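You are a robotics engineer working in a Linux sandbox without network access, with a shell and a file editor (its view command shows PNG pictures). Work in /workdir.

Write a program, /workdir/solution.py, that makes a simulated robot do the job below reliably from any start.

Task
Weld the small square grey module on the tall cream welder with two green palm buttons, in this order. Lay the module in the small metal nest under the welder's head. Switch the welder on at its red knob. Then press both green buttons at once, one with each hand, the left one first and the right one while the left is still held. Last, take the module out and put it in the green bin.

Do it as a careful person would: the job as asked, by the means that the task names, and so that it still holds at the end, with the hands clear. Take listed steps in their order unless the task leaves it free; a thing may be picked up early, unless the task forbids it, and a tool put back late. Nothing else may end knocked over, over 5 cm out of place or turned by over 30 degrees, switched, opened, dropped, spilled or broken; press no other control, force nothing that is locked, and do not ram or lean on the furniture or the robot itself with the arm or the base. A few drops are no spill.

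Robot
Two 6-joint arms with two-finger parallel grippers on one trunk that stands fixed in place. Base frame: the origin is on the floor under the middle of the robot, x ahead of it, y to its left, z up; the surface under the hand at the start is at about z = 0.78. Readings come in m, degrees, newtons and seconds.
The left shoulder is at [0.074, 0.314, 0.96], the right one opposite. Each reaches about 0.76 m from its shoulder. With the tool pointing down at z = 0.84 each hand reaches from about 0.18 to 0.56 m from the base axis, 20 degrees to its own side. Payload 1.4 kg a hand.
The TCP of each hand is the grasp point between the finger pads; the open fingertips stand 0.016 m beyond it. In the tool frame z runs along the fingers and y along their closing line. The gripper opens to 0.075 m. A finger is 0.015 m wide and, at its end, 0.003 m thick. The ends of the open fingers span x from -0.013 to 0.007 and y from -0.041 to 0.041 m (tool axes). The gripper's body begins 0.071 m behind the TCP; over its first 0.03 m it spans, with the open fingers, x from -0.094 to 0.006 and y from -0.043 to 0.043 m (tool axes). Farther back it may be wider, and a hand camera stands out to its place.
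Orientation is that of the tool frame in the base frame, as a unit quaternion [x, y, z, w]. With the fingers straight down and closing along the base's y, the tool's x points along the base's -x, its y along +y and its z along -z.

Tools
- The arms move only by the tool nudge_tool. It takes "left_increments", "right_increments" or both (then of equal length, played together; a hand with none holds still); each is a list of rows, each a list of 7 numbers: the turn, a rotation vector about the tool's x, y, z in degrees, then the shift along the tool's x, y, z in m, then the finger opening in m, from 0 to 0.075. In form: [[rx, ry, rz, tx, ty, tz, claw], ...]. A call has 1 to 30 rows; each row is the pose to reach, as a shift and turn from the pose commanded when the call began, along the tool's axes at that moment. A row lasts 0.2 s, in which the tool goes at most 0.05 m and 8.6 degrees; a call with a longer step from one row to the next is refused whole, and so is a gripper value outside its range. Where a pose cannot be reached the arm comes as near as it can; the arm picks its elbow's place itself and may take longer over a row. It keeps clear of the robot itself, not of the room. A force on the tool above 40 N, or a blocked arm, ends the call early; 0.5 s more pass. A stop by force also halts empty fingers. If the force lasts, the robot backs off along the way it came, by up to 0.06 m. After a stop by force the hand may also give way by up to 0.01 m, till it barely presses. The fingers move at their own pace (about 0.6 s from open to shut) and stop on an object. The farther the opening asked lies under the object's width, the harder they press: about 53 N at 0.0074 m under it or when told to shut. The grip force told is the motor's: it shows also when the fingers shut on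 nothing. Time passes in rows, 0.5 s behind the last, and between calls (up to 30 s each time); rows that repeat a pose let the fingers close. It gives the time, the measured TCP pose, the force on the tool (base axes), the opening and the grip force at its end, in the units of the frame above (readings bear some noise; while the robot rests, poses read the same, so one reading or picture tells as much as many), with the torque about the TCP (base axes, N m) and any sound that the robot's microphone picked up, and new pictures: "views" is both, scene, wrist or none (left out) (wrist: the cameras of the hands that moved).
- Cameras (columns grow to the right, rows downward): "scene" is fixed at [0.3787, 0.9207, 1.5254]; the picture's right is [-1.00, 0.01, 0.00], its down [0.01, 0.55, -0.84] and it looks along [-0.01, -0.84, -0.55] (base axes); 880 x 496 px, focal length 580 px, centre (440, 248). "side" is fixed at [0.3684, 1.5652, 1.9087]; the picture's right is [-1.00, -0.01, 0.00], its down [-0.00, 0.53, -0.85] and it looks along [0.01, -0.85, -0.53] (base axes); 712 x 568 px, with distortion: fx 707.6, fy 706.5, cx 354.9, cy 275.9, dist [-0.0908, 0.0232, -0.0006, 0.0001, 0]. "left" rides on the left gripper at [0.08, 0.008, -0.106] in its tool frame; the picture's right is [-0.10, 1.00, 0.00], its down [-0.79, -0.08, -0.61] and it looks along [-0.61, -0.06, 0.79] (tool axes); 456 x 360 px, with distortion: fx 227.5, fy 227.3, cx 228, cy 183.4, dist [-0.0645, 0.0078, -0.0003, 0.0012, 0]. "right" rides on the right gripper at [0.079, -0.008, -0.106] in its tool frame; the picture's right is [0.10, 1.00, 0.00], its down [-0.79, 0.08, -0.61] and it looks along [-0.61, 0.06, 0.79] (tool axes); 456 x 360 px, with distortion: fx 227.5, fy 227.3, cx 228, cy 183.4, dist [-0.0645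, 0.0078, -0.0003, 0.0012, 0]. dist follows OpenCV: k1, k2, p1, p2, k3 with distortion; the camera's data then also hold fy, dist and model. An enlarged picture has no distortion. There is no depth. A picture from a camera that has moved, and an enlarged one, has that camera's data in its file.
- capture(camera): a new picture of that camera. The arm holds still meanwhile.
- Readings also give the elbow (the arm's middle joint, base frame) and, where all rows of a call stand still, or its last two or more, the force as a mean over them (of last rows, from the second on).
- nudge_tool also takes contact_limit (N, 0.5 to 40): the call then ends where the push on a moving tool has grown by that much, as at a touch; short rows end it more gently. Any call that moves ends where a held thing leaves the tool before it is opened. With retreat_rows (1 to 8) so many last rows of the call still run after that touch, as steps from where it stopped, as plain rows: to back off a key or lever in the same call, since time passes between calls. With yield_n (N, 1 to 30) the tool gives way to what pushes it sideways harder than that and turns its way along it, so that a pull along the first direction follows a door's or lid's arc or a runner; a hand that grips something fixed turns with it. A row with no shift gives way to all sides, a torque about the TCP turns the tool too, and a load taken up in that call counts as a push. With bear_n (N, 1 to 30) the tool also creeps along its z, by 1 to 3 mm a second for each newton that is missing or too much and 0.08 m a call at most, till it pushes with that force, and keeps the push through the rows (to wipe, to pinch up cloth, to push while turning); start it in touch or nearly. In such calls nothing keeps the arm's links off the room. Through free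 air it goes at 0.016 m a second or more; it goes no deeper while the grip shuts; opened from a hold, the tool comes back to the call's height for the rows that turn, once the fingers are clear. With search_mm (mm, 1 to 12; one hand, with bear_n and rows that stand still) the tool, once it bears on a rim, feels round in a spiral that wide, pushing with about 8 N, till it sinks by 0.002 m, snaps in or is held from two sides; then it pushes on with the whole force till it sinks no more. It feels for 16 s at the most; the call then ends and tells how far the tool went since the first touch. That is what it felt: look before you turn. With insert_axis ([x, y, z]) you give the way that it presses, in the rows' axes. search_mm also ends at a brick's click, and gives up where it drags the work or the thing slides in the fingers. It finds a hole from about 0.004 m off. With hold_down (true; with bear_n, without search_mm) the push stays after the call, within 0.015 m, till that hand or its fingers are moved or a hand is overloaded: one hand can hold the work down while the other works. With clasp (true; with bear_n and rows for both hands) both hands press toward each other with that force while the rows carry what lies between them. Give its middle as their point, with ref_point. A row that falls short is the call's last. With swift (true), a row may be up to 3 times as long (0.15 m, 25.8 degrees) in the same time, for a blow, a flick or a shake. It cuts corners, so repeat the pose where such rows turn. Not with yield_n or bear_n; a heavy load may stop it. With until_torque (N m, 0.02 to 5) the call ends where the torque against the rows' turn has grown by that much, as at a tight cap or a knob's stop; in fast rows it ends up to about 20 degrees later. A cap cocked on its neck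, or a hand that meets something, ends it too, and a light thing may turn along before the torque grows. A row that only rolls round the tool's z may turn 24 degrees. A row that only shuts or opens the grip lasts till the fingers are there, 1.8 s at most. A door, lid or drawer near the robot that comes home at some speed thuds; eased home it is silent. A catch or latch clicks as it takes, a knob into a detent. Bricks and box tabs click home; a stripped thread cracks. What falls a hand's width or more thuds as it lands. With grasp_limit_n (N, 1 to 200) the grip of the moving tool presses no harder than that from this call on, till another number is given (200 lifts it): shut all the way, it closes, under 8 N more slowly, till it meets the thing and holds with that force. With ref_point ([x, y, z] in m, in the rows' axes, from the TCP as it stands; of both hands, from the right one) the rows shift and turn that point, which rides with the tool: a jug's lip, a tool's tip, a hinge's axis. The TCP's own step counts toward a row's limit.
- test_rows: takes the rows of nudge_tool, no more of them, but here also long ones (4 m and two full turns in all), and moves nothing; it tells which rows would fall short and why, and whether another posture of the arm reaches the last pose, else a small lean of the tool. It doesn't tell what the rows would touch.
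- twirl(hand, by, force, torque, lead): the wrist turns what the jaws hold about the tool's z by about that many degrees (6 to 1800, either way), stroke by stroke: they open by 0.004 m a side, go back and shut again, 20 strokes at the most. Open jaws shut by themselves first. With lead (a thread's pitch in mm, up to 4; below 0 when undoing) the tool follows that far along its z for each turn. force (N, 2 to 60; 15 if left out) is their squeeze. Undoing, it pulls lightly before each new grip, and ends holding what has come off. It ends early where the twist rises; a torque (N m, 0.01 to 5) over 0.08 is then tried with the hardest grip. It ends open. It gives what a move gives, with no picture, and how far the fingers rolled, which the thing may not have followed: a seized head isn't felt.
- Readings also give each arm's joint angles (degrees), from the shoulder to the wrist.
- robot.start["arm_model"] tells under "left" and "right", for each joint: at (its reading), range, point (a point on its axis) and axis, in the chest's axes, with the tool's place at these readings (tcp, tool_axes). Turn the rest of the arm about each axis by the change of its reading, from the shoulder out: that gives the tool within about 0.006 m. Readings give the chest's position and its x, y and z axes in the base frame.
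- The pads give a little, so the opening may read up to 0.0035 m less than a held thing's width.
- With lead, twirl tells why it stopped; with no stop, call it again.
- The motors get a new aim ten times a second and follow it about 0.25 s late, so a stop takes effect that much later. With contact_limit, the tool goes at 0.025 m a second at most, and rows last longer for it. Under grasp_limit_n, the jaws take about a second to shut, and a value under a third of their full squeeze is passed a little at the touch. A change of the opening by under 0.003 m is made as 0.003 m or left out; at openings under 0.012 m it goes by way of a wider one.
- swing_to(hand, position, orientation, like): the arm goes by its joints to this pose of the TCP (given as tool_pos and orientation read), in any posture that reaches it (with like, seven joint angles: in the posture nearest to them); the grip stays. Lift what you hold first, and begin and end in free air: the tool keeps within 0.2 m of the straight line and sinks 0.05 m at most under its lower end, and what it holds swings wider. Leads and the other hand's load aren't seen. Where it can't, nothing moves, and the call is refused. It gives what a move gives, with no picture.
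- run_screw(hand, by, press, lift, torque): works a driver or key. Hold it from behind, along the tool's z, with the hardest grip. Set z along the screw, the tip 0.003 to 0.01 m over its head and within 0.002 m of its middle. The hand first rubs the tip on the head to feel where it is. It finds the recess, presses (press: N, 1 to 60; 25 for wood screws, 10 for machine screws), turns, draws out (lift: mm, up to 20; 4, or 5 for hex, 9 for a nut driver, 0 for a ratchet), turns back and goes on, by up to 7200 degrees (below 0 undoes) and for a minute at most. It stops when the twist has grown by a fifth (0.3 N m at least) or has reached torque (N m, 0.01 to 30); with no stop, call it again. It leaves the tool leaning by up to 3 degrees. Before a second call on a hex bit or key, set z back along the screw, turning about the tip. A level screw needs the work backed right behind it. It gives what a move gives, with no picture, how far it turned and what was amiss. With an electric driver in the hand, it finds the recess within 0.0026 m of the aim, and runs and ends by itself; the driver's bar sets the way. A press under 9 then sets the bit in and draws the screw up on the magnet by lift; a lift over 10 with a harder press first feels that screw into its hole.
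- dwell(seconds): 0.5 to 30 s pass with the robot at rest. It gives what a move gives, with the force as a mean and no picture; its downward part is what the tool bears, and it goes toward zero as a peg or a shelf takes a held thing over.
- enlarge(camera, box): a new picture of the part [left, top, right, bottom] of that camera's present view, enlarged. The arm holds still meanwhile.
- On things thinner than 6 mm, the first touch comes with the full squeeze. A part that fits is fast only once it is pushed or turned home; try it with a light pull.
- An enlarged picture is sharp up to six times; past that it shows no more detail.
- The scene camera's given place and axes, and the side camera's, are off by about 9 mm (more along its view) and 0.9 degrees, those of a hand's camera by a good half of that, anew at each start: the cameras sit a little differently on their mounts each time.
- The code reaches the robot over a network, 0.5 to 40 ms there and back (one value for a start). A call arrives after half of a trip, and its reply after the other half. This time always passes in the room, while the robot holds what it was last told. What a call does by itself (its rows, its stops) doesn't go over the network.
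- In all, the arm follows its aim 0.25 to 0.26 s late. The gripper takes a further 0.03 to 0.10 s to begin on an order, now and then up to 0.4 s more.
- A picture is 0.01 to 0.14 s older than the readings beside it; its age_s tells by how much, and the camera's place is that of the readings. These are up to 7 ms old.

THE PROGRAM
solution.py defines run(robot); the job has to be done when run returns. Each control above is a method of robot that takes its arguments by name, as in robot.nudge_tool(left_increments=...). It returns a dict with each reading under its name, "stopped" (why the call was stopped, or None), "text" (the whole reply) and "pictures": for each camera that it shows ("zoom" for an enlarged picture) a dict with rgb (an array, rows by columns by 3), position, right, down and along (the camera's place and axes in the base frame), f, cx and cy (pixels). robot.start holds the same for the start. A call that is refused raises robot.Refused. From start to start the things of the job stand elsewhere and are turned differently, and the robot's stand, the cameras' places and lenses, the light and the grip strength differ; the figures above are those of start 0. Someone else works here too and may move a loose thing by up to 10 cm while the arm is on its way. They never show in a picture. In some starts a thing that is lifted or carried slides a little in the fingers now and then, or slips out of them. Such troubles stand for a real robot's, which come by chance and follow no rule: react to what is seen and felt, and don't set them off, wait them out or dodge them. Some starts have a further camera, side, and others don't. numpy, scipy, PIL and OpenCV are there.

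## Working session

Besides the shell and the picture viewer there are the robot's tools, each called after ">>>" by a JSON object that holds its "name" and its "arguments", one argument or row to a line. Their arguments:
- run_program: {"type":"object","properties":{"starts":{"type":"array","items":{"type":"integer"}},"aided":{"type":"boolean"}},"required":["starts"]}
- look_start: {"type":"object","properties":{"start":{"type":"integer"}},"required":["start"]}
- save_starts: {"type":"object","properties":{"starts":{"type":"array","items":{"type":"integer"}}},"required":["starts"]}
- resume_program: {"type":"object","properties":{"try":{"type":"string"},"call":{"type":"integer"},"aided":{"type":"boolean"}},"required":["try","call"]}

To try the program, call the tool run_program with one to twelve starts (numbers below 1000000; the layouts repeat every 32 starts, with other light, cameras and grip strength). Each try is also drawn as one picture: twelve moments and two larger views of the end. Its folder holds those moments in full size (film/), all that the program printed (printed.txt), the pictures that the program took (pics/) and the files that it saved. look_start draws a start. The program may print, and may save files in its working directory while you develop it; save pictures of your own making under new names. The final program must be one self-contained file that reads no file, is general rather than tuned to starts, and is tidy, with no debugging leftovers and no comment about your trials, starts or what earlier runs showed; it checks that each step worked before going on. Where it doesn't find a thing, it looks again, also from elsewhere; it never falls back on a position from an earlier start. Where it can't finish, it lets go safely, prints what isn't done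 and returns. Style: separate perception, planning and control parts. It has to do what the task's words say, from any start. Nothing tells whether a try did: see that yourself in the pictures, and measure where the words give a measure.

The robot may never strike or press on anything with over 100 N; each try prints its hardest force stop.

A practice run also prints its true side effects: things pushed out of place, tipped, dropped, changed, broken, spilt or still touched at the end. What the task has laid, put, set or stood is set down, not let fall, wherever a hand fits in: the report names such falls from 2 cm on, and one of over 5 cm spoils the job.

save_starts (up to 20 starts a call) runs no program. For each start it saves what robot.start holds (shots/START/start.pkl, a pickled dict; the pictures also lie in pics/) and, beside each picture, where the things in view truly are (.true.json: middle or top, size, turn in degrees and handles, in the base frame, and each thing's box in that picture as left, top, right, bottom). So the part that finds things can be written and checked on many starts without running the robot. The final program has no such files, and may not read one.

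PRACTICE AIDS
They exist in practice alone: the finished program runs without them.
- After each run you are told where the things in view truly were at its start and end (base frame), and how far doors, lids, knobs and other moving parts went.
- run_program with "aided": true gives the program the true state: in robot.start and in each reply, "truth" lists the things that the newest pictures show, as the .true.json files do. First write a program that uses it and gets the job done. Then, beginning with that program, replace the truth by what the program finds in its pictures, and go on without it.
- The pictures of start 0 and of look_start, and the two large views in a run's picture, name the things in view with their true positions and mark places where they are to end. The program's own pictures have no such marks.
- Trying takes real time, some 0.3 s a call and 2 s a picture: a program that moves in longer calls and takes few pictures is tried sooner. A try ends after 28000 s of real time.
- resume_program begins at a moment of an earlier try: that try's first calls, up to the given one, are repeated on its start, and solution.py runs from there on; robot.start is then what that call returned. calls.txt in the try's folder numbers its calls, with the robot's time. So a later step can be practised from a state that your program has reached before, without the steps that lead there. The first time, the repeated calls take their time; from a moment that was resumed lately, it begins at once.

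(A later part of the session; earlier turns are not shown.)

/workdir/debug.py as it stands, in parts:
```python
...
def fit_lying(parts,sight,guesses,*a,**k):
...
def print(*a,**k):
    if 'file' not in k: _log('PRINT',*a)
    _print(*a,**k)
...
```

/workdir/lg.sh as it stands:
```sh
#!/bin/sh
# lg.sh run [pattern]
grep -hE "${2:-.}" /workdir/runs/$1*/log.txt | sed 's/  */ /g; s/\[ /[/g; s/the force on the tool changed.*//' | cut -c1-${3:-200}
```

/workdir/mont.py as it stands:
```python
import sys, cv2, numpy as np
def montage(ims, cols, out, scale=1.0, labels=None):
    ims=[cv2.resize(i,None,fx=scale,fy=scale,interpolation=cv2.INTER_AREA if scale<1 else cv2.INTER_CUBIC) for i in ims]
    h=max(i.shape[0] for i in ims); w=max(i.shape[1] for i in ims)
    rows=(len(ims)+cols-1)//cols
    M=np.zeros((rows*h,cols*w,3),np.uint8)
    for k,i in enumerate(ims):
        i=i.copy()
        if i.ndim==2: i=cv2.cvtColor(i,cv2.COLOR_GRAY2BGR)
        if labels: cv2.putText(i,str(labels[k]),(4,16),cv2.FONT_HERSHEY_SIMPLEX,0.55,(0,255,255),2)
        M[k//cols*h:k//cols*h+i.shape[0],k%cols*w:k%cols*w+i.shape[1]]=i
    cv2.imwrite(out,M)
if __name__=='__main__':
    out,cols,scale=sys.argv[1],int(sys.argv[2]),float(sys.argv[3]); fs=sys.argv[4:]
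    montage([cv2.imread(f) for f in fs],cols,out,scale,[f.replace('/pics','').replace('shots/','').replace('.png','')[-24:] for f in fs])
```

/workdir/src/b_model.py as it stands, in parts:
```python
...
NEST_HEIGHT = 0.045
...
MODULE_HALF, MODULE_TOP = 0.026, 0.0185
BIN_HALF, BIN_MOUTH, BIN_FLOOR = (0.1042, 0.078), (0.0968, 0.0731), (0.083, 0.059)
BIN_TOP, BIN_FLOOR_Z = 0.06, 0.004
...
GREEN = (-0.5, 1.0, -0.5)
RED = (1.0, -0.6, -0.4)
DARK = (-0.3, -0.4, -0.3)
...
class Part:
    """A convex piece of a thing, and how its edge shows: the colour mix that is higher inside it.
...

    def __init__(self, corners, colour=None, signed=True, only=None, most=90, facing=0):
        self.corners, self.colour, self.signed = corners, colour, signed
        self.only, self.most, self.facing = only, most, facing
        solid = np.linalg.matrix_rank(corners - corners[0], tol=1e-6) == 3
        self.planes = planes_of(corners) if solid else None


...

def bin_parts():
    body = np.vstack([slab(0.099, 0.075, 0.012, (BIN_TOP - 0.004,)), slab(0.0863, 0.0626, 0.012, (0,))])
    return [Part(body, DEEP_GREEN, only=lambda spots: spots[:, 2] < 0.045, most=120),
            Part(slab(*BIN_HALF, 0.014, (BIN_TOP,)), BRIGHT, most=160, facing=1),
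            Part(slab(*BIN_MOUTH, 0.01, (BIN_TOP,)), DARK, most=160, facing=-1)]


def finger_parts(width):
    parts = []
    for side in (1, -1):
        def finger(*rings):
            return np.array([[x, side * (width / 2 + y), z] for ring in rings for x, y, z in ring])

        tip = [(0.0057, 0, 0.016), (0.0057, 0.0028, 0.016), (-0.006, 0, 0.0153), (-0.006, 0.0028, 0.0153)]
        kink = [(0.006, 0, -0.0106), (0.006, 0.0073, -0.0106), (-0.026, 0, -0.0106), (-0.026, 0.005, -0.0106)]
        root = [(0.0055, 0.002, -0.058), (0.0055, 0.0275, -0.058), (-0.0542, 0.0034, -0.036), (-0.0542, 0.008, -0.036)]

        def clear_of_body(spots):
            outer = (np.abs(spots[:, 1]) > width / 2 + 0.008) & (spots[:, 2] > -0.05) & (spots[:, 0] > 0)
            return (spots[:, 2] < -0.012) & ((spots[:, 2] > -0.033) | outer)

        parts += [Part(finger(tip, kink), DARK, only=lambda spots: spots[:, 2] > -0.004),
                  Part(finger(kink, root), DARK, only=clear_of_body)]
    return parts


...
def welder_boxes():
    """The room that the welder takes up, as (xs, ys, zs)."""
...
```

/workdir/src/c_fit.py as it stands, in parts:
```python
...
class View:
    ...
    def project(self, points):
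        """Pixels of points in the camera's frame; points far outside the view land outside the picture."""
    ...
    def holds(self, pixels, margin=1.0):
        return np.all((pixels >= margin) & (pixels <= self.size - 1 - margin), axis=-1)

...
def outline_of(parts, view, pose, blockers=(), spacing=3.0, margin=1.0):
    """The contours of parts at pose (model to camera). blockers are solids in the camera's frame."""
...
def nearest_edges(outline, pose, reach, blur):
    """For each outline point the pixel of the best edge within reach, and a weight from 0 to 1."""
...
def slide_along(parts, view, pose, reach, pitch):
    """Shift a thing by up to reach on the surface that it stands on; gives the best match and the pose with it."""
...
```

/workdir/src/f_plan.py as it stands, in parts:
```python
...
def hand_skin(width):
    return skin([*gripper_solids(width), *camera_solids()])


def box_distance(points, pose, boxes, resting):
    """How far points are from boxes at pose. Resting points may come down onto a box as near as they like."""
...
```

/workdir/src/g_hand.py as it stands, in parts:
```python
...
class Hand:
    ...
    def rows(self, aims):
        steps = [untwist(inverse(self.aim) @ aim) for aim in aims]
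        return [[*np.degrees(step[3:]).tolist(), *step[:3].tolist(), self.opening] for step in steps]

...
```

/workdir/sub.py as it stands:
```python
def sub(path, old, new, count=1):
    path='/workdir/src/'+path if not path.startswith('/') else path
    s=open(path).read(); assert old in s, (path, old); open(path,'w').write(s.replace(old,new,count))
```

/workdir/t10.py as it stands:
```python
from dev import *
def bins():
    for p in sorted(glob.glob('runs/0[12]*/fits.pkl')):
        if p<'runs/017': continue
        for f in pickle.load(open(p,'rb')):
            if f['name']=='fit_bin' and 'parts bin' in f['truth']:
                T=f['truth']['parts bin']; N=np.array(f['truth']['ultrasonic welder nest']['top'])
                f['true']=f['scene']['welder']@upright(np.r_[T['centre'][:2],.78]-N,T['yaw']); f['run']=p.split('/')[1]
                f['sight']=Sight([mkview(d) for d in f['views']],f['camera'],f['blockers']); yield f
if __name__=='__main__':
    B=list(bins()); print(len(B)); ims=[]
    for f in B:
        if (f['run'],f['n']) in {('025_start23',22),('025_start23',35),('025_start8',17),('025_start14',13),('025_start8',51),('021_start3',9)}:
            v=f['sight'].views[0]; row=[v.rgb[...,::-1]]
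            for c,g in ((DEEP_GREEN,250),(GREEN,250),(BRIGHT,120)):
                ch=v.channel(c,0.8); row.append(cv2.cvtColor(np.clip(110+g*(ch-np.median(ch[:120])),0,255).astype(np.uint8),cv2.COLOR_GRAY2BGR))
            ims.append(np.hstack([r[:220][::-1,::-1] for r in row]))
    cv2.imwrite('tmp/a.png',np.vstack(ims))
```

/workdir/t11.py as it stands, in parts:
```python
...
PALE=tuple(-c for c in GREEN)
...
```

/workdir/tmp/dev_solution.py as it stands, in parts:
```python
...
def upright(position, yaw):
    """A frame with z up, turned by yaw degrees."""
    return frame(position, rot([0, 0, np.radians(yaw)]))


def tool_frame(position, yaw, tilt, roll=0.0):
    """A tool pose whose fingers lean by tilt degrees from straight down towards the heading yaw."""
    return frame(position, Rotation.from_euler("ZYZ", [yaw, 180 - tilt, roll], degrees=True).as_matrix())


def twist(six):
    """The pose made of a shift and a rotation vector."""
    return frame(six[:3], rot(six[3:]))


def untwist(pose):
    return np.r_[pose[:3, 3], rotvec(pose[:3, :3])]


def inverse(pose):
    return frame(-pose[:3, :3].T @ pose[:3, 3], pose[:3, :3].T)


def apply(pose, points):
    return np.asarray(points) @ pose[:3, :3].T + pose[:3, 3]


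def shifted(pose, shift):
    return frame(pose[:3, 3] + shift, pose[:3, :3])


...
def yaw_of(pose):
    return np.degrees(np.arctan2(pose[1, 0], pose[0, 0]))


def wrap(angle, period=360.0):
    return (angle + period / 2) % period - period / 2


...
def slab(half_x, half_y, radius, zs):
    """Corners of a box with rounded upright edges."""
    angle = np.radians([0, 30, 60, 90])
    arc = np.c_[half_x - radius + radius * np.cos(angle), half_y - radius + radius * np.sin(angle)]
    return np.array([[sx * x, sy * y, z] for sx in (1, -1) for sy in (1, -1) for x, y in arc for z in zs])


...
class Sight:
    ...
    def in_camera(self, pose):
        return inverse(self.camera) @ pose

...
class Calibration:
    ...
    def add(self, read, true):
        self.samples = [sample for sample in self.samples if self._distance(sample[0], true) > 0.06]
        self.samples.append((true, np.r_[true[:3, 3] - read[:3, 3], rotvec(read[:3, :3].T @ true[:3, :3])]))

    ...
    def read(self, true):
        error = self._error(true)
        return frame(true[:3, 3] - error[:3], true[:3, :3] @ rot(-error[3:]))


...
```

View /workdir/tmp/a.png

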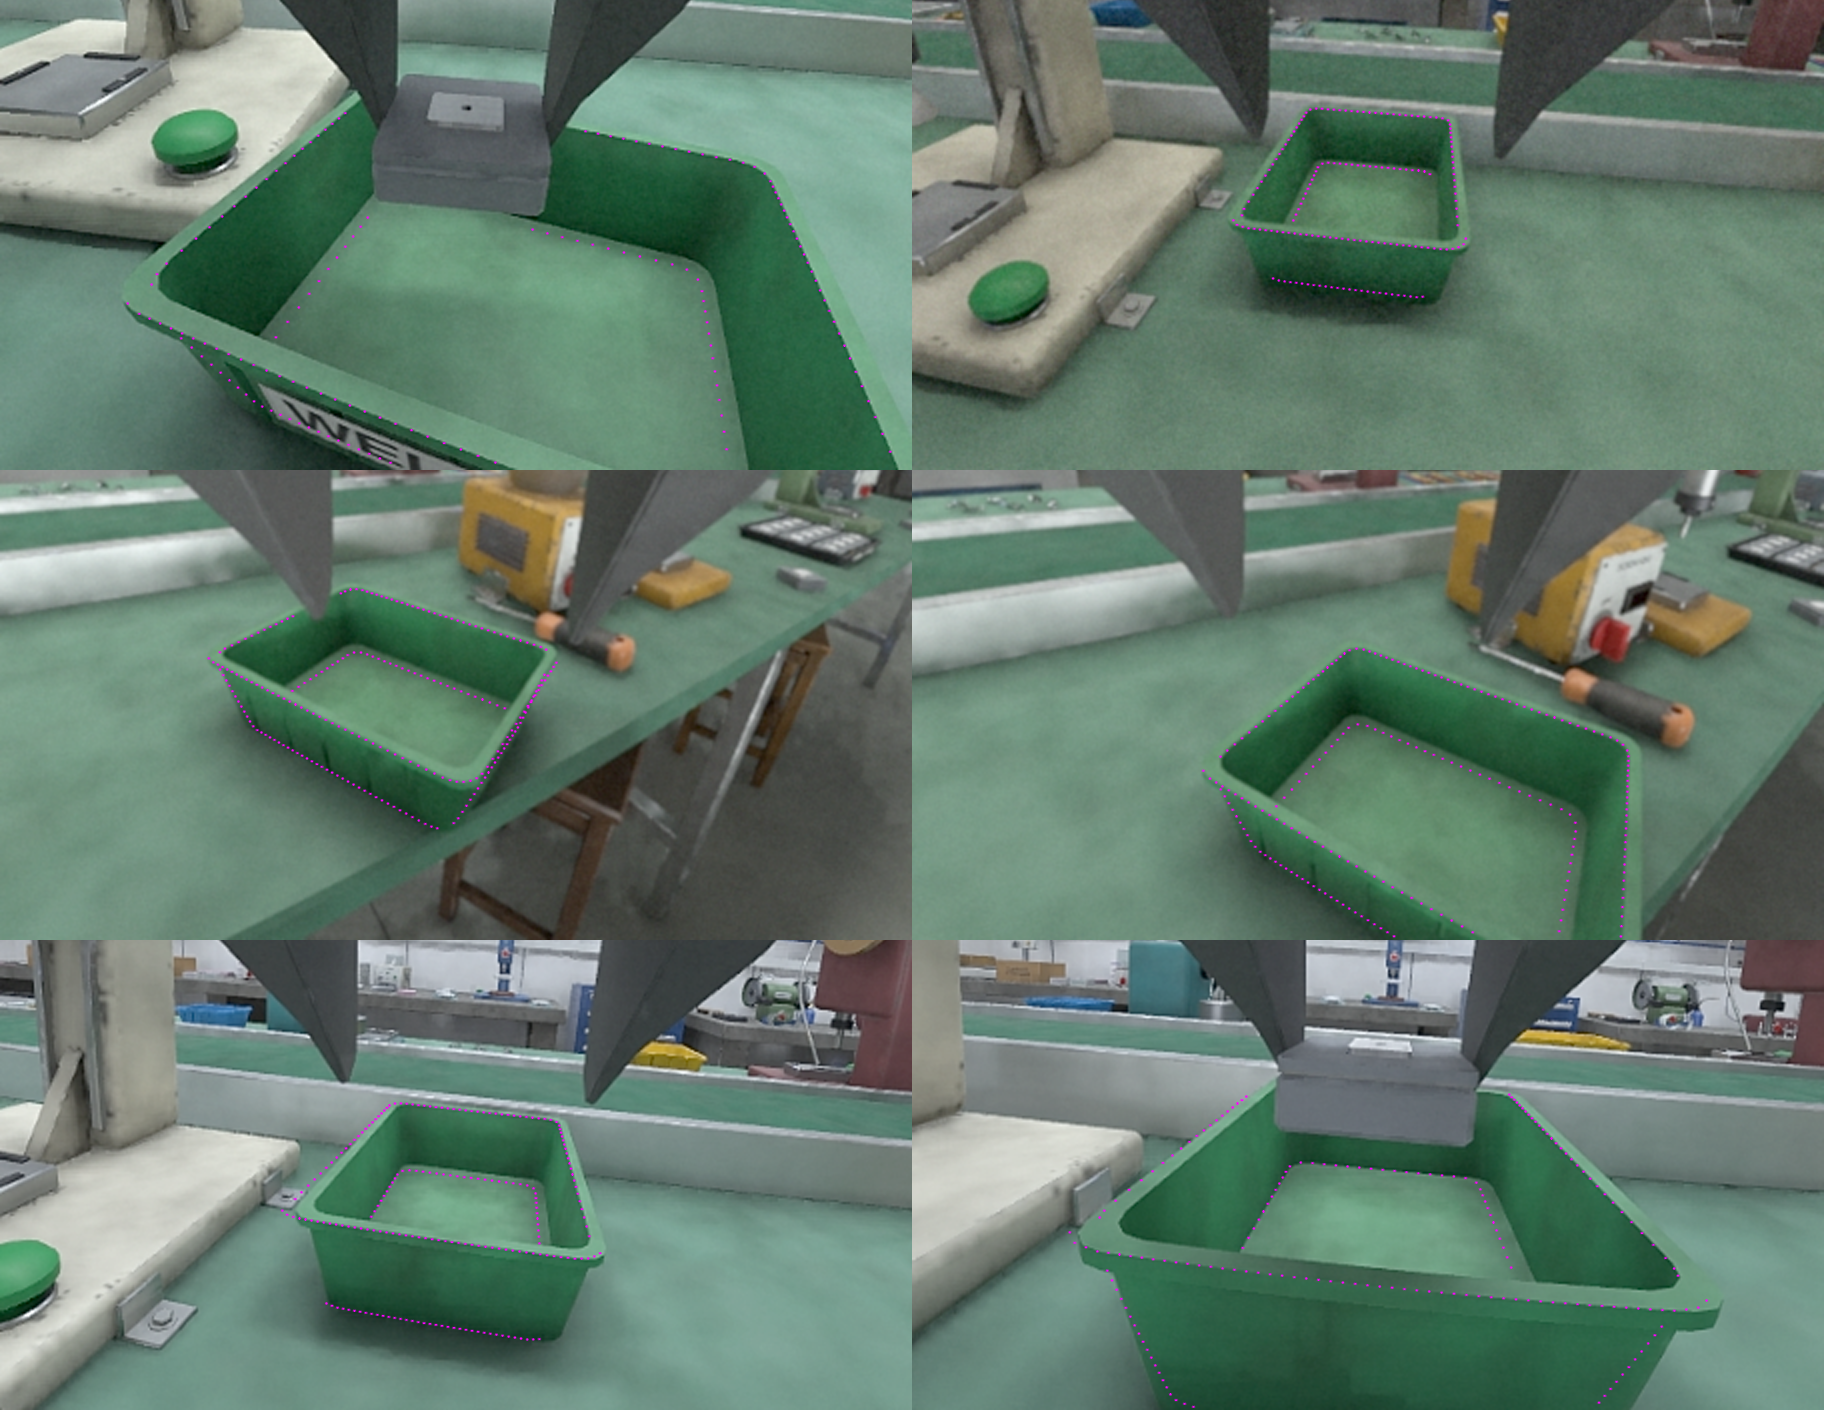

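```bash
cd /workdir && cat > t13.py <<'EOF'
from t11 import *
from scipy.optimize import least_squares
def mk(d,near=PALE):
    foot,neck,rim,mouth,floor=np.reshape(d,(5,2))
    body=Part(np.vstack([slab(*neck, 0.012, (BIN_TOP - 0.004,)), slab(*foot, 0.008, (0,))]), GREEN, only=lambda spots: spots[:, 2] < 0.045, most=160); body.planes=None
    P=[body, Part(slab(*rim, 0.014, (BIN_TOP,)), near, most=160, facing=1), Part(slab(*rim, 0.014, (BIN_TOP,)), GREEN, most=160, facing=-1),
       Part(slab(*mouth, 0.01, (BIN_TOP,)), GREEN, most=160, facing=-1),Part(slab(*floor,0.006,(BIN_FLOOR_Z,)),PALE,facing=-1,most=160)]
    corners=np.array([[[sx*x,sy*y,z] for x,y,z in ((*mouth,BIN_TOP-.001),(*(floor+.002),0))] for sx,sy in((1,1),(1,-1),(-1,-1),(-1,1))])
    for k in range(4):
        w=np.vstack([corners[k],corners[k-1]]); P.append(Part(np.vstack([w,w*[1.005,1.005,1]])))
    return P
if __name__=='__main__':
  G=[f for f in B if np.linalg.norm(f['camera'][:3,3]-f['true'][:3,3])<0.45 and f['n']!=25]
  d=np.array([0.088,0.0645, .099,.075, .1042,.078, .0968,.0731, .0865,.0625])
  for f in G: f['p']=f['true']
  for it in range(5):
    P=mk(d); rows=[]; sup=[]
    for f in G:
        s=f['sight']; v=s.views[0]
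        if it==0: f['p']=s.camera@slide_along(P,v,s.in_camera(f['true']),.012,.002)[1]
        fit=fit_lying(P,s,[f['p']]); f['p']=fit.pose; sup.append(fit.support)
        pc=s.in_camera(fit.pose); o=outline_of(P,v,pc,s.blockers); e,w=nearest_edges(o,pc,2.5,0.8)
        px=v.project(apply(pc,o.points)); r=np.sum((e-px)*o.normals,1)
        J=np.zeros((len(r),16))
        for k in range(6): J[:,10+k]=np.sum((v.project(apply(pc@twist(1e-5*np.eye(6)[k]),o.points))-px)*o.normals,1)/1e-5
        for ax in (0,1):
            q=o.points.copy(); q[:,ax]+=1e-5*np.sign(q[:,ax]); g=np.sum((v.project(apply(pc,q))-px)*o.normals,1)/1e-5
            t=o.points[:,2]/.056; b=o.owner==0
            J[b,ax]=(g*(1-t))[b]; J[b,2+ax]=(g*t)[b]
            for own,col in ((1,4),(2,4),(3,6),(4,8)): J[o.owner==own,col+ax]=g[o.owner==own]
        W=np.sqrt(w/(1+r**2)); A=J[:,:10]*W[:,None]; Pz=np.vstack([J[:,10:]*W[:,None],np.diag(.5/np.array([.02,.02,.004,.02,.02,.3]))])
        A=np.vstack([A,np.zeros((6,10))]); y=np.r_[r*W,np.zeros(6)]; Q=np.eye(len(y))-Pz@np.linalg.pinv(Pz); rows.append((Q@A,Q@y))
        if it==4: print(f['run'],f['n'],round(fit.support,2),fit.count,[f"{((w>.15)&(abs(r)<1))[o.owner==k].mean():.2f}" if (o.owner==k).any() else '-' for k in range(5)],(untwist(inverse(f['true'])@fit.pose)[:3]*1e3).round(1))
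    A=np.vstack([a for a,_ in rows]+[np.eye(10)*300]); y=np.concatenate([b for _,b in rows]+[np.zeros(10)])
    d=d+np.linalg.lstsq(A,y,rcond=None)[0]; print(np.mean(sup).round(3),d)
EOF
python3 t13.py
```

```text
0.469 [0.0891 0.0655 0.0999 0.0751 0.1043 0.0789 0.0971 0.0725 0.0897 0.0644]
0.744 [0.0892 0.0675 0.1009 0.0771 0.1056 0.0807 0.0983 0.0732 0.0909 0.0655]
0.794 [0.0882 0.0687 0.1011 0.0775 0.1059 0.0812 0.0987 0.0734 0.0912 0.0657]
0.799 [0.0878 0.0692 0.1009 0.0777 0.1061 0.0814 0.0989 0.0735 0.0913 0.0658]
021_start3 31 0.85 216 ['-', '0.00', '0.57', '1.00', '0.96'] [-11.8  -1.9  -5.4]
024_start0 33 0.79 239 ['0.43', '0.97', '0.42', '1.00', '0.95'] [-4.  -7.9 -4.5]
024_start23 10 0.8 166 ['0.94', '0.88', '0.34', '1.00', '0.98'] [ 7.  -5.7 -7.5]
024_start23 28 0.69 168 ['-', '-', '0.07', '1.00', '1.00'] [ 1.9 -5.6 -6.2]
024_start23 34 0.77 179 ['0.76', '0.85', '0.24', '1.00', '0.98'] [ 7.2 -5.9 -7.3]
024_start23 37 0.77 90 ['-', '-', '0.21', '0.97', '1.00'] [16.8 -8.6 -8.2]
024_start4 35 0.88 242 ['0.50', '0.97', '0.80', '1.00', '0.95'] [-1.4  1.9 -2.7]
025_start14 13 0.77 209 ['1.00', '0.91', '0.39', '1.00', '1.00'] [ 9.9  2.8 -6.2]
025_start23 11 0.78 171 ['0.89', '0.89', '0.23', '1.00', '0.98'] [ 6.5 -6.4 -7.9]
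025_start23 13 0.66 194 ['-', '-', '0.03', '1.00', '0.98'] [ 4.8 -8.5 -9. ]
025_start23 18 0.69 228 ['0.55', '0.47', '0.22', '0.99', '0.95'] [ 7.7 -6.2 -8. ]
025_start23 22 0.74 267 ['0.96', '0.80', '0.02', '1.00', '1.00'] [12.1 -7.4 -8.1]
025_start23 27 0.7 202 ['-', '-', '0.24', '0.99', '0.94'] [ 5.  -1.7 -6.2]
025_start23 33 0.71 214 ['0.82', '0.79', '0.16', '1.00', '0.98'] [  8.8  -7.5 -10.6]
025_start23 35 0.76 342 ['0.88', '0.98', '0.19', '1.00', '0.96'] [ 7.2 -7.9 -6.4]
025_start29 31 0.86 257 ['0.89', '0.99', '0.56', '0.98', '1.00'] [ 5.6  5.1 -4.3]
025_start8 14 0.84 133 ['1.00', '0.95', '0.48', '1.00', '1.00'] [12.7  5.8 -7.9]
025_start8 17 0.82 249 ['0.00', '0.98', '0.49', '1.00', '0.98'] [ 6.7  2.3 -4.4]
025_start8 51 0.9 246 ['-', '0.95', '0.70', '0.98', '1.00'] [ 5.5 -2.9 -2.3]
025_start8 56 0.89 255 ['-', '0.95', '0.68', '0.98', '0.96'] [ 5.3 -3.  -2.1]
025_start8 61 0.94 188 ['-', '1.00', '0.87', '0.98', '0.97'] [ 5.2 -4.  -1.5]
025_start8 66 0.92 189 ['-', '1.00', '0.80', '1.00', '0.96'] [ 4.8 -3.7 -1.2]
025_start8 76 0.92 200 ['-', '1.00', '0.81', '1.00', '0.96'] [ 4.9 -3.8 -1.6]
0.802 [0.0875 0.0694 0.1008 0.0777 0.1062 0.0815 0.0989 0.0735 0.0914 0.0658]
```

```bash
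cd /workdir && python3 - <<'EOF'
from sub import sub
s=open('src/b_model.py').read()
a=s.index('def bin_parts'); b=s.index('def finger_parts')
new='''def bin_parts():
    """The walls show greener than the table, the rim and the floor."""
    body = Part(np.vstack([slab(0.099, 0.076, 0.012, (BIN_TOP - 0.004,)), slab(0.087, 0.067, 0.008, (0,))]), GREEN,
                only=lambda spots: spots[:, 2] < 0.045, most=160, hides=False)
    posts = [np.array([[*BIN_MOUTH, BIN_TOP - 0.001], [*np.add(BIN_FLOOR, 0.002), 0]]) * [x, y, 1]
             for x, y in ((1, 1), (1, -1), (-1, -1), (-1, 1))]
    walls = [np.vstack([posts[index - 1], post]) for index, post in enumerate(posts)]
    return [body, *(Part(np.vstack([wall, wall * [1.005, 1.005, 1]])) for wall in walls),
            Part(slab(*BIN_HALF, 0.014, (BIN_TOP,)), PALE, most=160, facing=1),
            Part(slab(*BIN_MOUTH, 0.01, (BIN_TOP,)), GREEN, most=160, facing=-1),
            Part(slab(*BIN_FLOOR, 0.006, (BIN_FLOOR_Z,)), PALE, most=160, facing=-1)]


'''
open('src/b_model.py','w').write(s[:a]+new+s[b:])
sub('b_model.py','(0.1042, 0.078), (0.0968, 0.0731), (0.083, 0.059)','(0.1042, 0.08), (0.097, 0.0721), (0.0896, 0.0645)')
sub('b_model.py','RED = (1.0','PALE = (0.5, -1.0, 0.5)\nRED = (1.0')
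sub('b_model.py','most=90, facing=0):','most=90, facing=0, hides=True):')
sub('b_model.py','if solid else None','if solid and hides else None')
EOF
cat > t12.py <<'EOF'
from t11 import *
def find(parts,sight,guess,turns,reach,keep=3):
    slid=sorted((slide_along(parts,sight.views[0],sight.in_camera(guess@upright((0,0,0),a)),reach,0.005) for a in turns),key=lambda x:-x[0])
    return fit_lying(parts,sight,[sight.camera@p for _,p in slid[:keep]]),slid[0][0]
if __name__=='__main__':
  ims=[]; P=bin_parts()
  for f in B:
    g=f['guess']; near=np.linalg.norm(f['camera'][:3,3]-f['true'][:3,3])<0.24 and f['scene']['bin'] is not None
    txt=f"{f['run']:12s} {f['n']:3d} {'N' if near else ' '} d {np.linalg.norm(f['camera'][:3,3]-f['true'][:3,3]):.2f} g {np.linalg.norm(g[:2,3]-f['true'][:2,3])*1e3:3.0f}"
    t=time.time(); fit,sc=find(P,f['sight'],g,(-3,0,3) if near else np.arange(0,180,7.5),0.03 if near else 0.11); t=time.time()-t
    e=untwist(inverse(f['true'])@fit.pose); yaw=wrap(yaw_of(fit.pose)-yaw_of(f['true']),180)
    s=f['sight']; rim=s.views[0].project(apply(s.in_camera(fit.pose), slab(*BIN_HALF, 0.02, (BIN_TOP,))))
    txt+=f" | t {t:.1f} sc {sc:4.1f} s {fit.support:.2f} n {fit.count:3d} in {s.views[0].holds(rim).mean():.2f} e {e[0]*1e3:5.1f} {e[1]*1e3:5.1f} {e[2]*1e3:4.1f} {yaw:5.1f}"
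    print(txt)
EOF
python3 t12.py
```

```text
019_start3     9   d 0.57 g  22 | t 0.5 sc  6.9 s 0.85 n  85 in 1.00 e   1.8   1.0 -1.3  -0.1
021_start3     9   d 0.57 g  24 | t 0.5 sc  6.9 s 0.83 n  83 in 1.00 e   2.1   0.2 -0.9   0.1
021_start3    31 N d 0.21 g   7 | t 0.1 sc 22.2 s 0.91 n 154 in 0.69 e -11.5   0.0 -2.6   1.1
024_start0     9   d 0.56 g  50 | t 0.6 sc  7.1 s 0.93 n 124 in 1.00 e  -6.4  -5.5 -0.9   0.9
024_start0    33 N d 0.21 g   6 | t 0.1 sc 20.5 s 0.89 n 176 in 0.75 e  -4.2  -5.3 -2.0   0.9
024_start23   10   d 0.32 g  63 | t 1.2 sc 11.8 s 0.90 n 128 in 0.50 e   6.0  -3.0 -4.2   0.2
024_start23   28 N d 0.20 g  37 | t 0.1 sc  6.2 s 0.30 n 178 in 0.69 e  20.0  19.4 -4.6 -88.9
024_start23   34   d 0.32 g  59 | t 1.2 sc 10.9 s 0.89 n 137 in 0.50 e   5.9  -2.9 -3.8   0.1
024_start23   37 N d 0.21 g  37 | t 0.1 sc  6.5 s 0.34 n 143 in 0.56 e   6.6 -34.5 -5.7  88.0
024_start4     9   d 0.52 g  51 | t 0.5 sc 10.9 s 0.96 n 148 in 1.00 e   1.7   1.4 -1.5  -0.7
024_start4    35 N d 0.21 g   2 | t 0.1 sc 21.9 s 0.88 n 180 in 0.75 e  -1.2  -0.4 -0.3   0.3
024_start8     7   d 0.69 g 110 | t 0.4 sc  4.3 s 0.84 n  89 in 0.62 e  -0.6  -3.1 -1.9  -1.6
025_start14    7   d 0.70 g 105 | t 0.4 sc  4.4 s 0.89 n  91 in 0.69 e  -0.2  -3.1 -1.6  -0.8
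025_start14   11   d 0.68 g  95 | t 0.4 sc  3.4 s 0.62 n  52 in 1.00 e -25.7  28.9 -0.1  89.8
025_start14   13   d 0.41 g  42 | t 0.6 sc  9.2 s 0.97 n 141 in 1.00 e   4.1   2.1 -2.4   0.5
025_start23   11   d 0.31 g  61 | t 1.2 sc 11.3 s 0.92 n 130 in 0.50 e   5.4  -3.6 -4.4   0.3
025_start23   13   d 0.29 g  38 | t 1.0 sc 10.7 s 0.97 n 129 in 0.69 e   1.6  -7.0 -5.0   0.1
025_start23   16   d 0.91 g  83 | t 0.3 sc  3.6 s 0.61 n  71 in 0.75 e   0.8 -15.5 -0.4   1.9
025_start23   18   d 0.29 g  81 | t 0.9 sc  9.2 s 0.85 n 164 in 0.75 e   7.1  -4.5 -4.9   0.0
025_start23   20   d 0.80 g  66 | t 0.3 sc  4.2 s 0.83 n  41 in 1.00 e  -6.5 -10.6 -0.0  -0.5
025_start23   22   d 0.37 g  63 | t 0.6 sc 10.6 s 0.86 n 212 in 1.00 e   7.6  -2.0 -3.4   0.6
025_start23   25   d 0.25 g  92 | t 1.5 sc  6.8 s 0.77 n  30 in 0.25 e  24.8 -31.5 -0.3 -89.4
025_start23   27   d 0.28 g  56 | t 1.2 sc  9.4 s 0.94 n 127 in 0.50 e   1.9  -2.5 -2.5  -0.1
025_start23   33   d 0.39 g  57 | t 1.0 sc 10.1 s 0.93 n 156 in 0.50 e   5.9  -3.3 -4.7   0.2
025_start23   35   d 0.31 g  73 | t 0.8 sc 11.6 s 0.84 n 253 in 0.75 e   6.0  -4.4 -2.4   0.1
025_start29    9   d 0.58 g  67 | t 0.5 sc  4.7 s 0.80 n  92 in 1.00 e  -6.1  -2.0 -1.2  -0.1
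025_start29   31 N d 0.21 g   4 | t 0.1 sc 22.8 s 0.89 n 194 in 0.88 e   5.5   2.4 -2.3   0.7
025_start8     7   d 0.69 g 109 | t 0.4 sc  4.4 s 0.91 n  85 in 0.62 e   1.9  -5.1 -2.2  -2.4
025_start8    10   d 0.48 g 108 | t 0.6 sc  4.7 s 0.99 n  94 in 0.50 e   1.8   1.4 -1.9   0.2
025_start8    14   d 0.44 g  16 | t 0.6 sc 10.2 s 0.98 n 100 in 1.00 e   3.6   3.9 -2.7   0.2
025_start8    17   d 0.35 g  56 | t 0.6 sc 10.8 s 0.99 n 173 in 1.00 e   1.8   1.9 -1.8   0.1
025_start8    19   d 0.53 g  49 | t 0.6 sc  8.1 s 0.99 n  76 in 1.00 e   1.5   0.6 -1.6  -0.1
025_start8    51 N d 0.23 g  11 | t 0.1 sc 25.0 s 0.95 n 193 in 1.00 e   2.5  -2.8 -0.8   0.0
025_start8    56 N d 0.23 g   3 | t 0.1 sc 24.8 s 0.96 n 198 in 1.00 e   2.3  -2.9 -0.5   0.0
025_start8    61 N d 0.19 g   4 | t 0.1 sc 27.6 s 0.93 n 136 in 0.56 e   3.4  -4.0 -0.3  -0.1
025_start8    66 N d 0.19 g   5 | t 0.1 sc 23.9 s 0.99 n 134 in 0.50 e   2.3  -3.8  0.0  -0.0
025_start8    76 N d 0.19 g   5 | t 0.1 sc 25.0 s 0.97 n 144 in 0.56 e   2.3  -4.0 -0.4  -0.0
```

```bash
cd /workdir && grep -h STOPPED runs/02[45]*/log.txt | cut -c1-260 | head -30; ./lg.sh 025_start8 . 170 | sed -n '/Done: press/,$p' | head -90
```

```text
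[228   338] STOPPED stopped in row 4 (right hand): the force on the tool changed by as much as was asked; the commanded pose now lies on the row's line, as far along as the tool got
[229   339] STOPPED stopped in row 1 (right hand): the force on the tool changed by as much as was asked; the commanded pose now lies on the row's line, as far along as the tool got
[257   377] STOPPED stopped in row 4 (right hand): the force on the tool changed by as much as was asked; the commanded pose now lies on the row's line, as far along as the tool got
[258   378] STOPPED stopped in row 2 (right hand): the force on the tool changed by as much as was asked; the commanded pose now lies on the row's line, as far along as the tool got
[288   419] STOPPED stopped in row 4 (right hand): the force on the tool changed by as much as was asked; the commanded pose now lies on the row's line, as far along as the tool got
[289   420] STOPPED stopped in row 2 (right hand): the force on the tool changed by as much as was asked; the commanded pose now lies on the row's line, as far along as the tool got
[348   502] STOPPED stopped in row 5 (right hand): the force on the tool changed by as much as was asked; the commanded pose now lies on the row's line, as far along as the tool got
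[349   503] STOPPED stopped in row 3 (right hand): the force on the tool changed by as much as was asked; the commanded pose now lies on the row's line, as far along as the tool got
[379   545] STOPPED stopped in row 5 (right hand): the force on the tool changed by as much as was asked; the commanded pose now lies on the row's line, as far along as the tool got
[160 235] PRINT Done: press both green buttons.
[161 239] go<rest right read+ [-262.8 -361.6 79.9] miss [-1.2 -0. 1.1]
[162 244] visit<inspect_module left read+ [-3.5 -37.9 4.8] miss [-0.9 -0.2 -2. ]
[165 245] f34 fit_welder sup 0.78 n 418 [0.5 -0.1 0.2 0.1 0. 0.1]
[165 245] f35 fit_module sup 0.96 n 474 at [-1.6 -1.2 0.5] -0.2 tilt 0.3 err [0.4 -1.2 0.5] -0.2 true [-2. 0. 0.] 0.0 tilt 0
[165 245] PLAN left tilt 67 yaw -0 -> [-133. -160. -45.] 0 cost 6.2 edge -0.21799999999999997 room 10.8 24.0
[166 251] go<take left read+ [-41.8 -81.3 -76.3] miss [-1.2 0.5 0.3]
[169 252] f36 fit_welder sup 0.64 n 445 [-0.5 -0.4 -0.3 -0. -0. 0.1]
[170 256] reach<take left read+ [87. 0.5 1. ] miss [0.2 1.3 1.7]
[171 257] reach<take left read+ [-0.9 -3.1 -1.4] miss [-0.6 -1.8 0.3]
[173 259] feel left short 1.3 miss [0.2 1.4 1.5] rot [-0.2 0.2 -0.2] TRUE [-2. 0. 0.] yaw 0 tilt 0
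[174 260] opening left 0.0 -> 0.0511
[175 262] reach<draw_back left read+ [-1.2 -0.1 12.7] miss [-1.2 1.3 -3.3]
[176 264] reach<draw_back left read+ [-0.1 -0.9 0.5] miss [-1.3 0.4 -2.8]
[177 268] draw_back<take left read+ [-86.2 0.2 2. ] miss [-1.6 0.7 -0.8]
[178 270] go<put left read+ [-44.9 -158.1 -24.1] miss [-1.8 1. 0.3]
[179 271] reach<set_down left read+ [4. -1.7 3.7] miss [2.2 -0.7 4. ]
[180 272] reach<set_down left read+ [-1.6 -1.6 -1.3] miss [0.5 -2.3 2.7]
[182 276] feel left short 6.5 miss [2.1 -1.2 6.3] rot [0.1 -0.9 -0.8] TRUE [-128. -157. -45.] yaw 0 tilt 2
[184 278] opening left 0.064 -> 0.0644
[185 280] reach<draw_back left read+ [-0.1 -1.8 29.2] miss [1.3 -1.5 -4.9]
[186 281] reach<draw_back left read+ [-0.6 0.7 2.6] miss [0.7 -0.8 -2.3]
[187 282] opening left 0.075 -> 0.0751
[188 285] visit<inspect_module left read+ [-31.2 21.8 40.7] miss [0.4 1.3 1.1]
[191 286] f37 fit_welder sup 0.72 n 191 [-1.9 -4.7 -5.2 -0.5 -0.2 -0.6]
[191 286] f38 fit_module sup 0.89 n 499 at [-125. -160.4 -38.5] 0.6 tilt 1.0 err [2. -3.4 6.5] 0.6 true [-127. -157. -45.] 0.0 tilt 0
[191 286] PLAN right tilt 44 yaw 1 -> [54.6 -295.5 -41. ] -0 cost 3.8 edge -0.21799999999999997 room 30.700000000000003 3.0
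[192 294] go<rest left read+ [-164. 450.1 121.1] miss [1.5 -0.1 -1. ]
[193 298] go<take right read+ [219.6 334. -164.2] miss [-0.3 0.8 -1.5]
[196 299] f39 fit_welder sup 0.76 n 129 [-0.4 2.3 -3. 0.2 0.1 -0.1]
[196 299] f40 fit_module sup 0.06 n 577 at [-133.9 -160.4 -46.5] -8.1 tilt 0.1 err [15.1 54.6 -1.5] -10.1 true [-149. -215. -45.] 2.0 tilt 0
[196 299] PRINT Trying again: the module isn't where it was.
[198 301] opening right 0.075 -> 0.0751
[200 304] visit<inspect_module right read+ [-44.4 -9.2 37.2] miss [1. 0.9 -1.4]
[203 305] f41 fit_welder sup 0.70 n 73 [1.8 -1.6 1.1 0.1 -0.2 -0.3]
[203 305] f42 fit_module sup 0.06 n 510 at [-139.2 -144.2 -45.4] 3.1 tilt 0.0 err [9.8 70.8 -0.4] 1.1 true [-149. -215. -45.] 2.0 tilt 0
[204 307] visit<inspect_module right read+ [-9.7 -72.3 21.4] miss [-0.9 -1. -0. ]
[207 308] f43 fit_welder sup 0.82 n 158 [2.7 -1.1 5.7 0.3 -0.9 -0.2]
[207 308] f44 fit_module sup 0.07 n 459 at [-138.8 -145. -44. ] 0.9 tilt 0.2 err [10.2 70. 1. ] -1.1 true [-149. -215. -45.] 2.0 tilt 0
[208 311] visit<survey_at right read+ [-46.8 56.4 75.4] miss [-1.3 -1.4 -0.5]
[210 312] f45 fit_welder sup 0.86 n 93 [-0.4 -0.2 -0.8 -0. 0.1 -0. ]
[210 312] f46 fit_module sup 0.99 n 129 at [-147.3 -213.9 -43. ] 1.5 tilt 0.2 err [1.7 1.1 2. ] -0.5 true [-149. -215. -45.] 2.0 tilt 0
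[211 315] visit<inspect_module right read+ [32.8 -37.3 -92.9] miss [-0.3 -0.6 1.9]
[214 316] f47 fit_welder sup 0.79 n 56 [-0.3 -0.1 -1.9 -0.1 0.1 -0. ]
[214 316] f48 fit_module sup 0.97 n 497 at [-146.5 -214.6 -43.7] 2.1 tilt 0.4 err [2.5 0.4 1.3] 0.1 true [-149. -215. -45.] 2.0 tilt 0
[214 316] PLAN right tilt 44 yaw 2 -> [54.6 -295.5 -41. ] -0 cost 3.8 edge -0.21799999999999997 room 39.0 3.0
[215 321] go<take right read+ [48.3 12.1 -39.9] miss [-1. 0.3 1.8]
[218 322] f49 fit_welder sup 0.78 n 129 [0.2 -0.7 -1. -0. -0. -0.1]
[218 322] f50 fit_module sup 0.95 n 538 at [-147.2 -213.9 -42.3] 1.8 tilt 0.1 err [1.8 1.1 2.7] -0.2 true [-149. -215. -45.] 2.0 tilt 0
[219 323] reach<take right read+ [-0.3 -0.3 -1.7] miss [-0.6 -0. -1.8]
[221 326] feel right short -0.0 miss [1.5 0.7 -0. ] rot [0. 0.1 0.1] TRUE [-149. -215. -45.] yaw 2 tilt 0
[222 328] opening right 0.0 -> 0.0511
[223 331] reach<draw_back right read+ [-1.5 0.3 35. ] miss [-1.5 0.2 -1. ]
[224 334] go<put right read+ [204.5 -83.6 51. ] miss [0.5 0.4 4.2]
[226 335] f51 fit_bin sup 0.62 n 143 at [106.9 -298.3 -42.9] -0.3 tilt 0.2 err [-3.1 1.7 2.1] -0.3 true [110. -300. -45.] 0.0 tilt 0
[227 336] reach<set_down right read+ [6.9 -2.5 -2.2] miss [-0. 0.4 1.7]
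[228 338] STOPPED stopped in row 4 (right hand): 
[229 339] STOPPED stopped in row 1 (right hand): 
[230 339] feel right short 63.8 miss [-1.2 -2.5 63.8] rot [0.4 0.7 -0.1] TRUE [57. -298. 14.] yaw 0 tilt 1
[230 339] PRINT Trying again: something is in the way under the module.
[232 342] go<put right read+ [-189.9 64.2 -20.1] miss [3.2 0.9 4.7]
[233 343] reach<set_down right read+ [-1.6 -0.1 -1.5] miss [1.6 0.8 3.2]
[235 347] feel right short 5.7 miss [1.1 0.1 5.6] rot [-0. -0.7 0.2] TRUE [-135. -241. -45.] yaw 0 tilt 0
[237 349] opening right 0.064 -> 0.064
[238 351] reach<draw_back right read+ [1.6 0.6 31.8] miss [2. 0.3 -3.8]
[239 353] opening right 0.075 -> 0.0751
[240 354] visit<inspect_module right read+ [-49.4 -12.1 43.2] miss [0.8 -1.6 0. ]
[243 355] f52 fit_welder sup 0.79 n 77 [0.6 -1.2 -1.8 -0. 0.2 -0.2]
[243 355] f53 fit_module sup 0.96 n 497 at [-131.4 -240.6 -43.5] 0.4 tilt 0.5 err [3.6 0.4 1.5] 0.4 true [-135. -241. -45.] 0.0 tilt 0
[243 355] PLAN right tilt 44 yaw 0 -> [61.9 -298. -41. ] -0 cost 3.8 edge -0.21799999999999997 room 39.0 3.0
[244 361] go<take right read+ [50.1 11.8 -36.7] miss [1.2 0.8 1.9]
[247 362] f54 fit_welder sup 0.73 n 201 [0.7 0.3 -3.5 -0.4 0.2 -0.1]
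[247 362] f55 fit_module sup 0.94 n 545 at [-132.7 -240.4 -43.8] 0.1 tilt 0.2 err [2.3 0.6 1.2] 0.1 true [-135. -241. -45.] 0.0 tilt 0
[248 363] reach<take right read+ [-1.7 -0.2 -2.7] miss [0.3 -0.2 -0.6]
[250 366] feel right short -0.0 miss [-1. 1.4 0. ] rot [0. 0. 0.] TRUE [-135. -241. -45.] yaw 0 tilt 0
[251 368] opening right 0.0 -> 0.0511
[252 370] reach<draw_back right read+ [-1. -1.4 35.8] miss [-1. 0.1 -0.2]
[253 373] go<put right read+ [196.2 -60.5 52.8] miss [0.3 -0.2 6.6]
[255 374] f56 fit_bin sup 0.77 n 139 at [113.1 -302.9 -46.5] -0.0 tilt 0.1 err [3.1 -2.9 -1.5] -0.0 true [110. -300. -45.] 0.0 tilt 0
[256 375] reach<set_down right read+ [4.4 -3.9 -5.6] miss [-1.4 0.7 1. ]
[257 377] STOPPED stopped in row 4 (right hand): 
[258 378] STOPPED stopped in row 2 (right hand): 
[259 378] feel right short 64.2 miss [-1.3 0.3 64.2] rot [-0.2 0.8 -0.1] TRUE [63. -300. 12.] yaw 0 tilt 2
[259 378] PRINT Trying again: something is in the way under the module.
[261 382] go<put right read+ [-197.2 63.3 -25.8] miss [1.4 -0.5 -2.9]
[262 383] reach<set_down right read+ [1.2 1.7 4.1] miss [2.6 1.2 1.2]
[264 387] feel right short 8.0 miss [2.9 0.5 7.7] rot [-0.2 -1.4 0.4] TRUE [-134. -240. -45.] yaw 0 tilt 0
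[266 389] opening right 0.064 -> 0.064
[267 391] reach<draw_back right read+ [-2.3 -0.6 28.9] miss [0.2 -0.5 -5.1]
[268 392] reach<draw_back right read+ [-0.6 0.4 1.8] miss [-0.4 -0.1 -3.3]
```

```bash
cd /workdir && ./lg.sh 025_start14 . 170 | tail -32; tail -5 runs/025_start14/printed.txt
```

```text
[237 334] f47 fit_module sup 0.92 n 452 at [2.6 -6.8 1.5] 0.5 tilt 0.7 err [-0.4 0.2 1.5] 0.5 true [3. -7. 0.] 0.0 tilt 0
[237 334] PRINT Done: lay the module in the nest.
[238 338] go<rest left read+ [-191. 291.2 17.4] miss [1.5 -0.8 0.1]
[239 343] go<switch_on right read+ [206.6 485.9 71.1] miss [-1.7 -0.7 1. ]
[240 344] opening right 0.04 -> 0.04
[243 345] f48 fit_welder sup 0.64 n 214 [-1.6 0.6 3.9 1.1 -0.2 -0.1]
[244 347] reach<turn_knob right read+ [34. -4.3 1.4] miss [-0.2 -0.7 -0.6]
[246 350] feel right short -0.0 miss [-0. 1.1 1.4] rot [0.1 -0.1 0.2] TRUE [3. -7. 0.] yaw 0 tilt 0
[247 352] opening right 0.0 -> 0.0111
[248 356] TEXT heard: click
[249 357] opening right 0.04 -> 0.04
[251 362] reach<switch_on right read+ [-2.7 4.4 3.9] miss [-0.3 1. 1.5]
[254 363] f49 fit_welder sup 0.43 n 174 [-0.3 -0.2 0.1 -0. -0. -0. ]
[255 368] go<rest right read+ [-204.6 -483. -75.4] miss [-0.6 0.8 -1.4]
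[255 368] PRINT Done: switch the welder on.
[256 371] go<poise left read+ [269.9 -196.7 -87.6] miss [-1.7 0. 2.8]
[259 372] f50 fit_welder sup 0.79 n 287 [-1.6 0.1 1. 0.2 0.5 -0.1]
[260 377] opening left 0.0 -> 0.0
[261 379] reach<poise left read+ [10. -1.7 -46.7] miss [-0.9 -0.1 0.3]
[262 384] go<poise right read+ [263.9 361.7 -90.9] miss [-1.2 0.9 1.4]
[265 385] f51 fit_welder sup 0.75 n 257 [1.9 -0.1 1.5 -0.7 -0.3 0.3]
[266 388] opening right 0.0 -> 0.0
[267 390] reach<poise right read+ [19.1 7.5 -37.1] miss [2.3 0.4 2.3]
[268 391] reach<poise right read+ [-6.1 -3. -9.1] miss [-3.8 -2.6 -6.8]
[269 393] reach<poise right read+ [8. 4.6 11. ] miss [4.2 2. 4.2]
[270 394] reach<poise right read+ [-6.9 -2.9 -11.4] miss [-2.7 -0.9 -7.2]
[270 394] PRINT Stopped: the right hand was held up on its way. Not done: press both green buttons; put the module in the green bin.
[272 397] opening left 0.075 -> 0.0751
[274 401] go<rest left read+ [-283.6 199.5 122.7] miss [-2.3 -0.4 -4. ]
[276 404] opening right 0.075 -> 0.0747
[278 409] go<rest right read+ [-276. -367.9 134.1] miss [-0.3 0.3 1.4]
[278 409] END cpu 24.417160181
Trying again: the fingers didn't shut on the module.
Trying again: the fingers didn't shut on the module.
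Done: lay the module in the nest.
Done: switch the welder on.
Stopped: the right hand was held up on its way. Not done: press both green buttons; put the module in the green bin.
```

```bash
cd /workdir && ls runs/025_start14 | grep -v '^f0' | head -30; sed -n 1,6p runs/025_start14/calls.txt | cut -c1-400
```

```text
calls.txt
clutter016.png
clutter020.png
clutter024.png
clutter027.png
clutter030.png
clutter033.png
clutter036.png
clutter039.png
clutter042.png
clutter045.png
film
film.png
fits.pkl
log.txt
moves.pkl
pics
printed.txt
solution.py
1 1.6 s nudge_tool
2 3.1 s nudge_tool
3 5.3 s nudge_tool
4 8.1 s nudge_tool
5 9.2 s dwell
6 9.2 s capture
```

```bash
cd /workdir && cat t6.py; cat > t14.py <<'EOF'
from dev import *
W=np.eye(4); boxes=[*welder_boxes(),((-0.218,1),(-2,2),(-.2,-NEST_HEIGHT))]
for gap in (0.005,0.0075):
  for tilt in (65,66.5,68,70):
    for sb in (0.017,0.022):
      lean=np.radians(tilt); g=tool_frame([-sb,0,0.016*np.cos(lean)+0.006*np.sin(lean)+gap],0,tilt); out=[]
      for w in (0.052,0.075):
        sh=hand_skin(w)
        for lift in (0,0.016):
            pts=apply(shifted(g,[0,0,lift]),sh); d=[box_distance(pts,W,[b],sh[:,2]>-0.025).min() for b in boxes]; out.append(f'{min(d)*1e3:.1f}(b{np.argmin(d)})')
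      print(gap,tilt,sb,out)
EOF
python3 t14.py
```

```text
from t3 import *
sc=scene_of(3); h=sc.hands['left']
for dx in (-0.003,0,0.004,0.0076):
  for tilt in (63,65,66.5,68):
    out=[]
    for sb in (0.016,0.018,0.021,0.026):
        g=grip_at(tilt,sb)
        out.append(f'{1e3*sc.room(h,sc.approach(shifted(sc.welder,[dx,0,0]),g),0.075,None,True)[0].min():.1f}')
    print(dx,tilt,out)
0.005 65 0.017 ['6.4(b12)', '8.9(b11)', '6.4(b12)', '11.8(b9)']
0.005 65 0.022 ['10.1(b10)', '10.1(b10)', '11.4(b12)', '16.2(b11)']
0.005 66.5 0.017 ['9.1(b10)', '9.1(b10)', '9.2(b12)', '14.7(b11)']
0.005 66.5 0.022 ['10.9(b10)', '10.9(b10)', '11.5(b16)', '16.7(b11)']
0.005 68 0.017 ['7.2(b16)', '9.4(b10)', '7.2(b16)', '15.0(b11)']
0.005 68 0.022 ['7.2(b16)', '11.8(b10)', '7.2(b16)', '17.3(b11)']
0.005 70 0.017 ['1.5(b16)', '10.1(b10)', '1.5(b16)', '15.6(b11)']
0.005 70 0.022 ['1.5(b16)', '13.2(b10)', '1.5(b16)', '17.5(b16)']
0.0075 65 0.017 ['7.4(b12)', '8.9(b11)', '7.4(b12)', '11.8(b9)']
0.0075 65 0.022 ['10.1(b10)', '10.1(b10)', '11.9(b12)', '16.1(b11)']
0.0075 66.5 0.017 ['9.1(b10)', '9.1(b10)', '9.7(b12)', '14.5(b11)']
0.0075 66.5 0.022 ['10.9(b10)', '10.9(b10)', '14.0(b16)', '16.6(b11)']
0.0075 68 0.017 ['9.4(b10)', '9.4(b10)', '9.7(b16)', '14.8(b11)']
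0.0075 68 0.022 ['9.7(b16)', '11.8(b10)', '9.7(b16)', '17.2(b11)']
0.0075 70 0.017 ['4.0(b16)', '10.1(b10)', '4.0(b16)', '15.3(b11)']
0.0075 70 0.022 ['4.0(b16)', '13.2(b10)', '4.0(b16)', '18.0(b11)']
```

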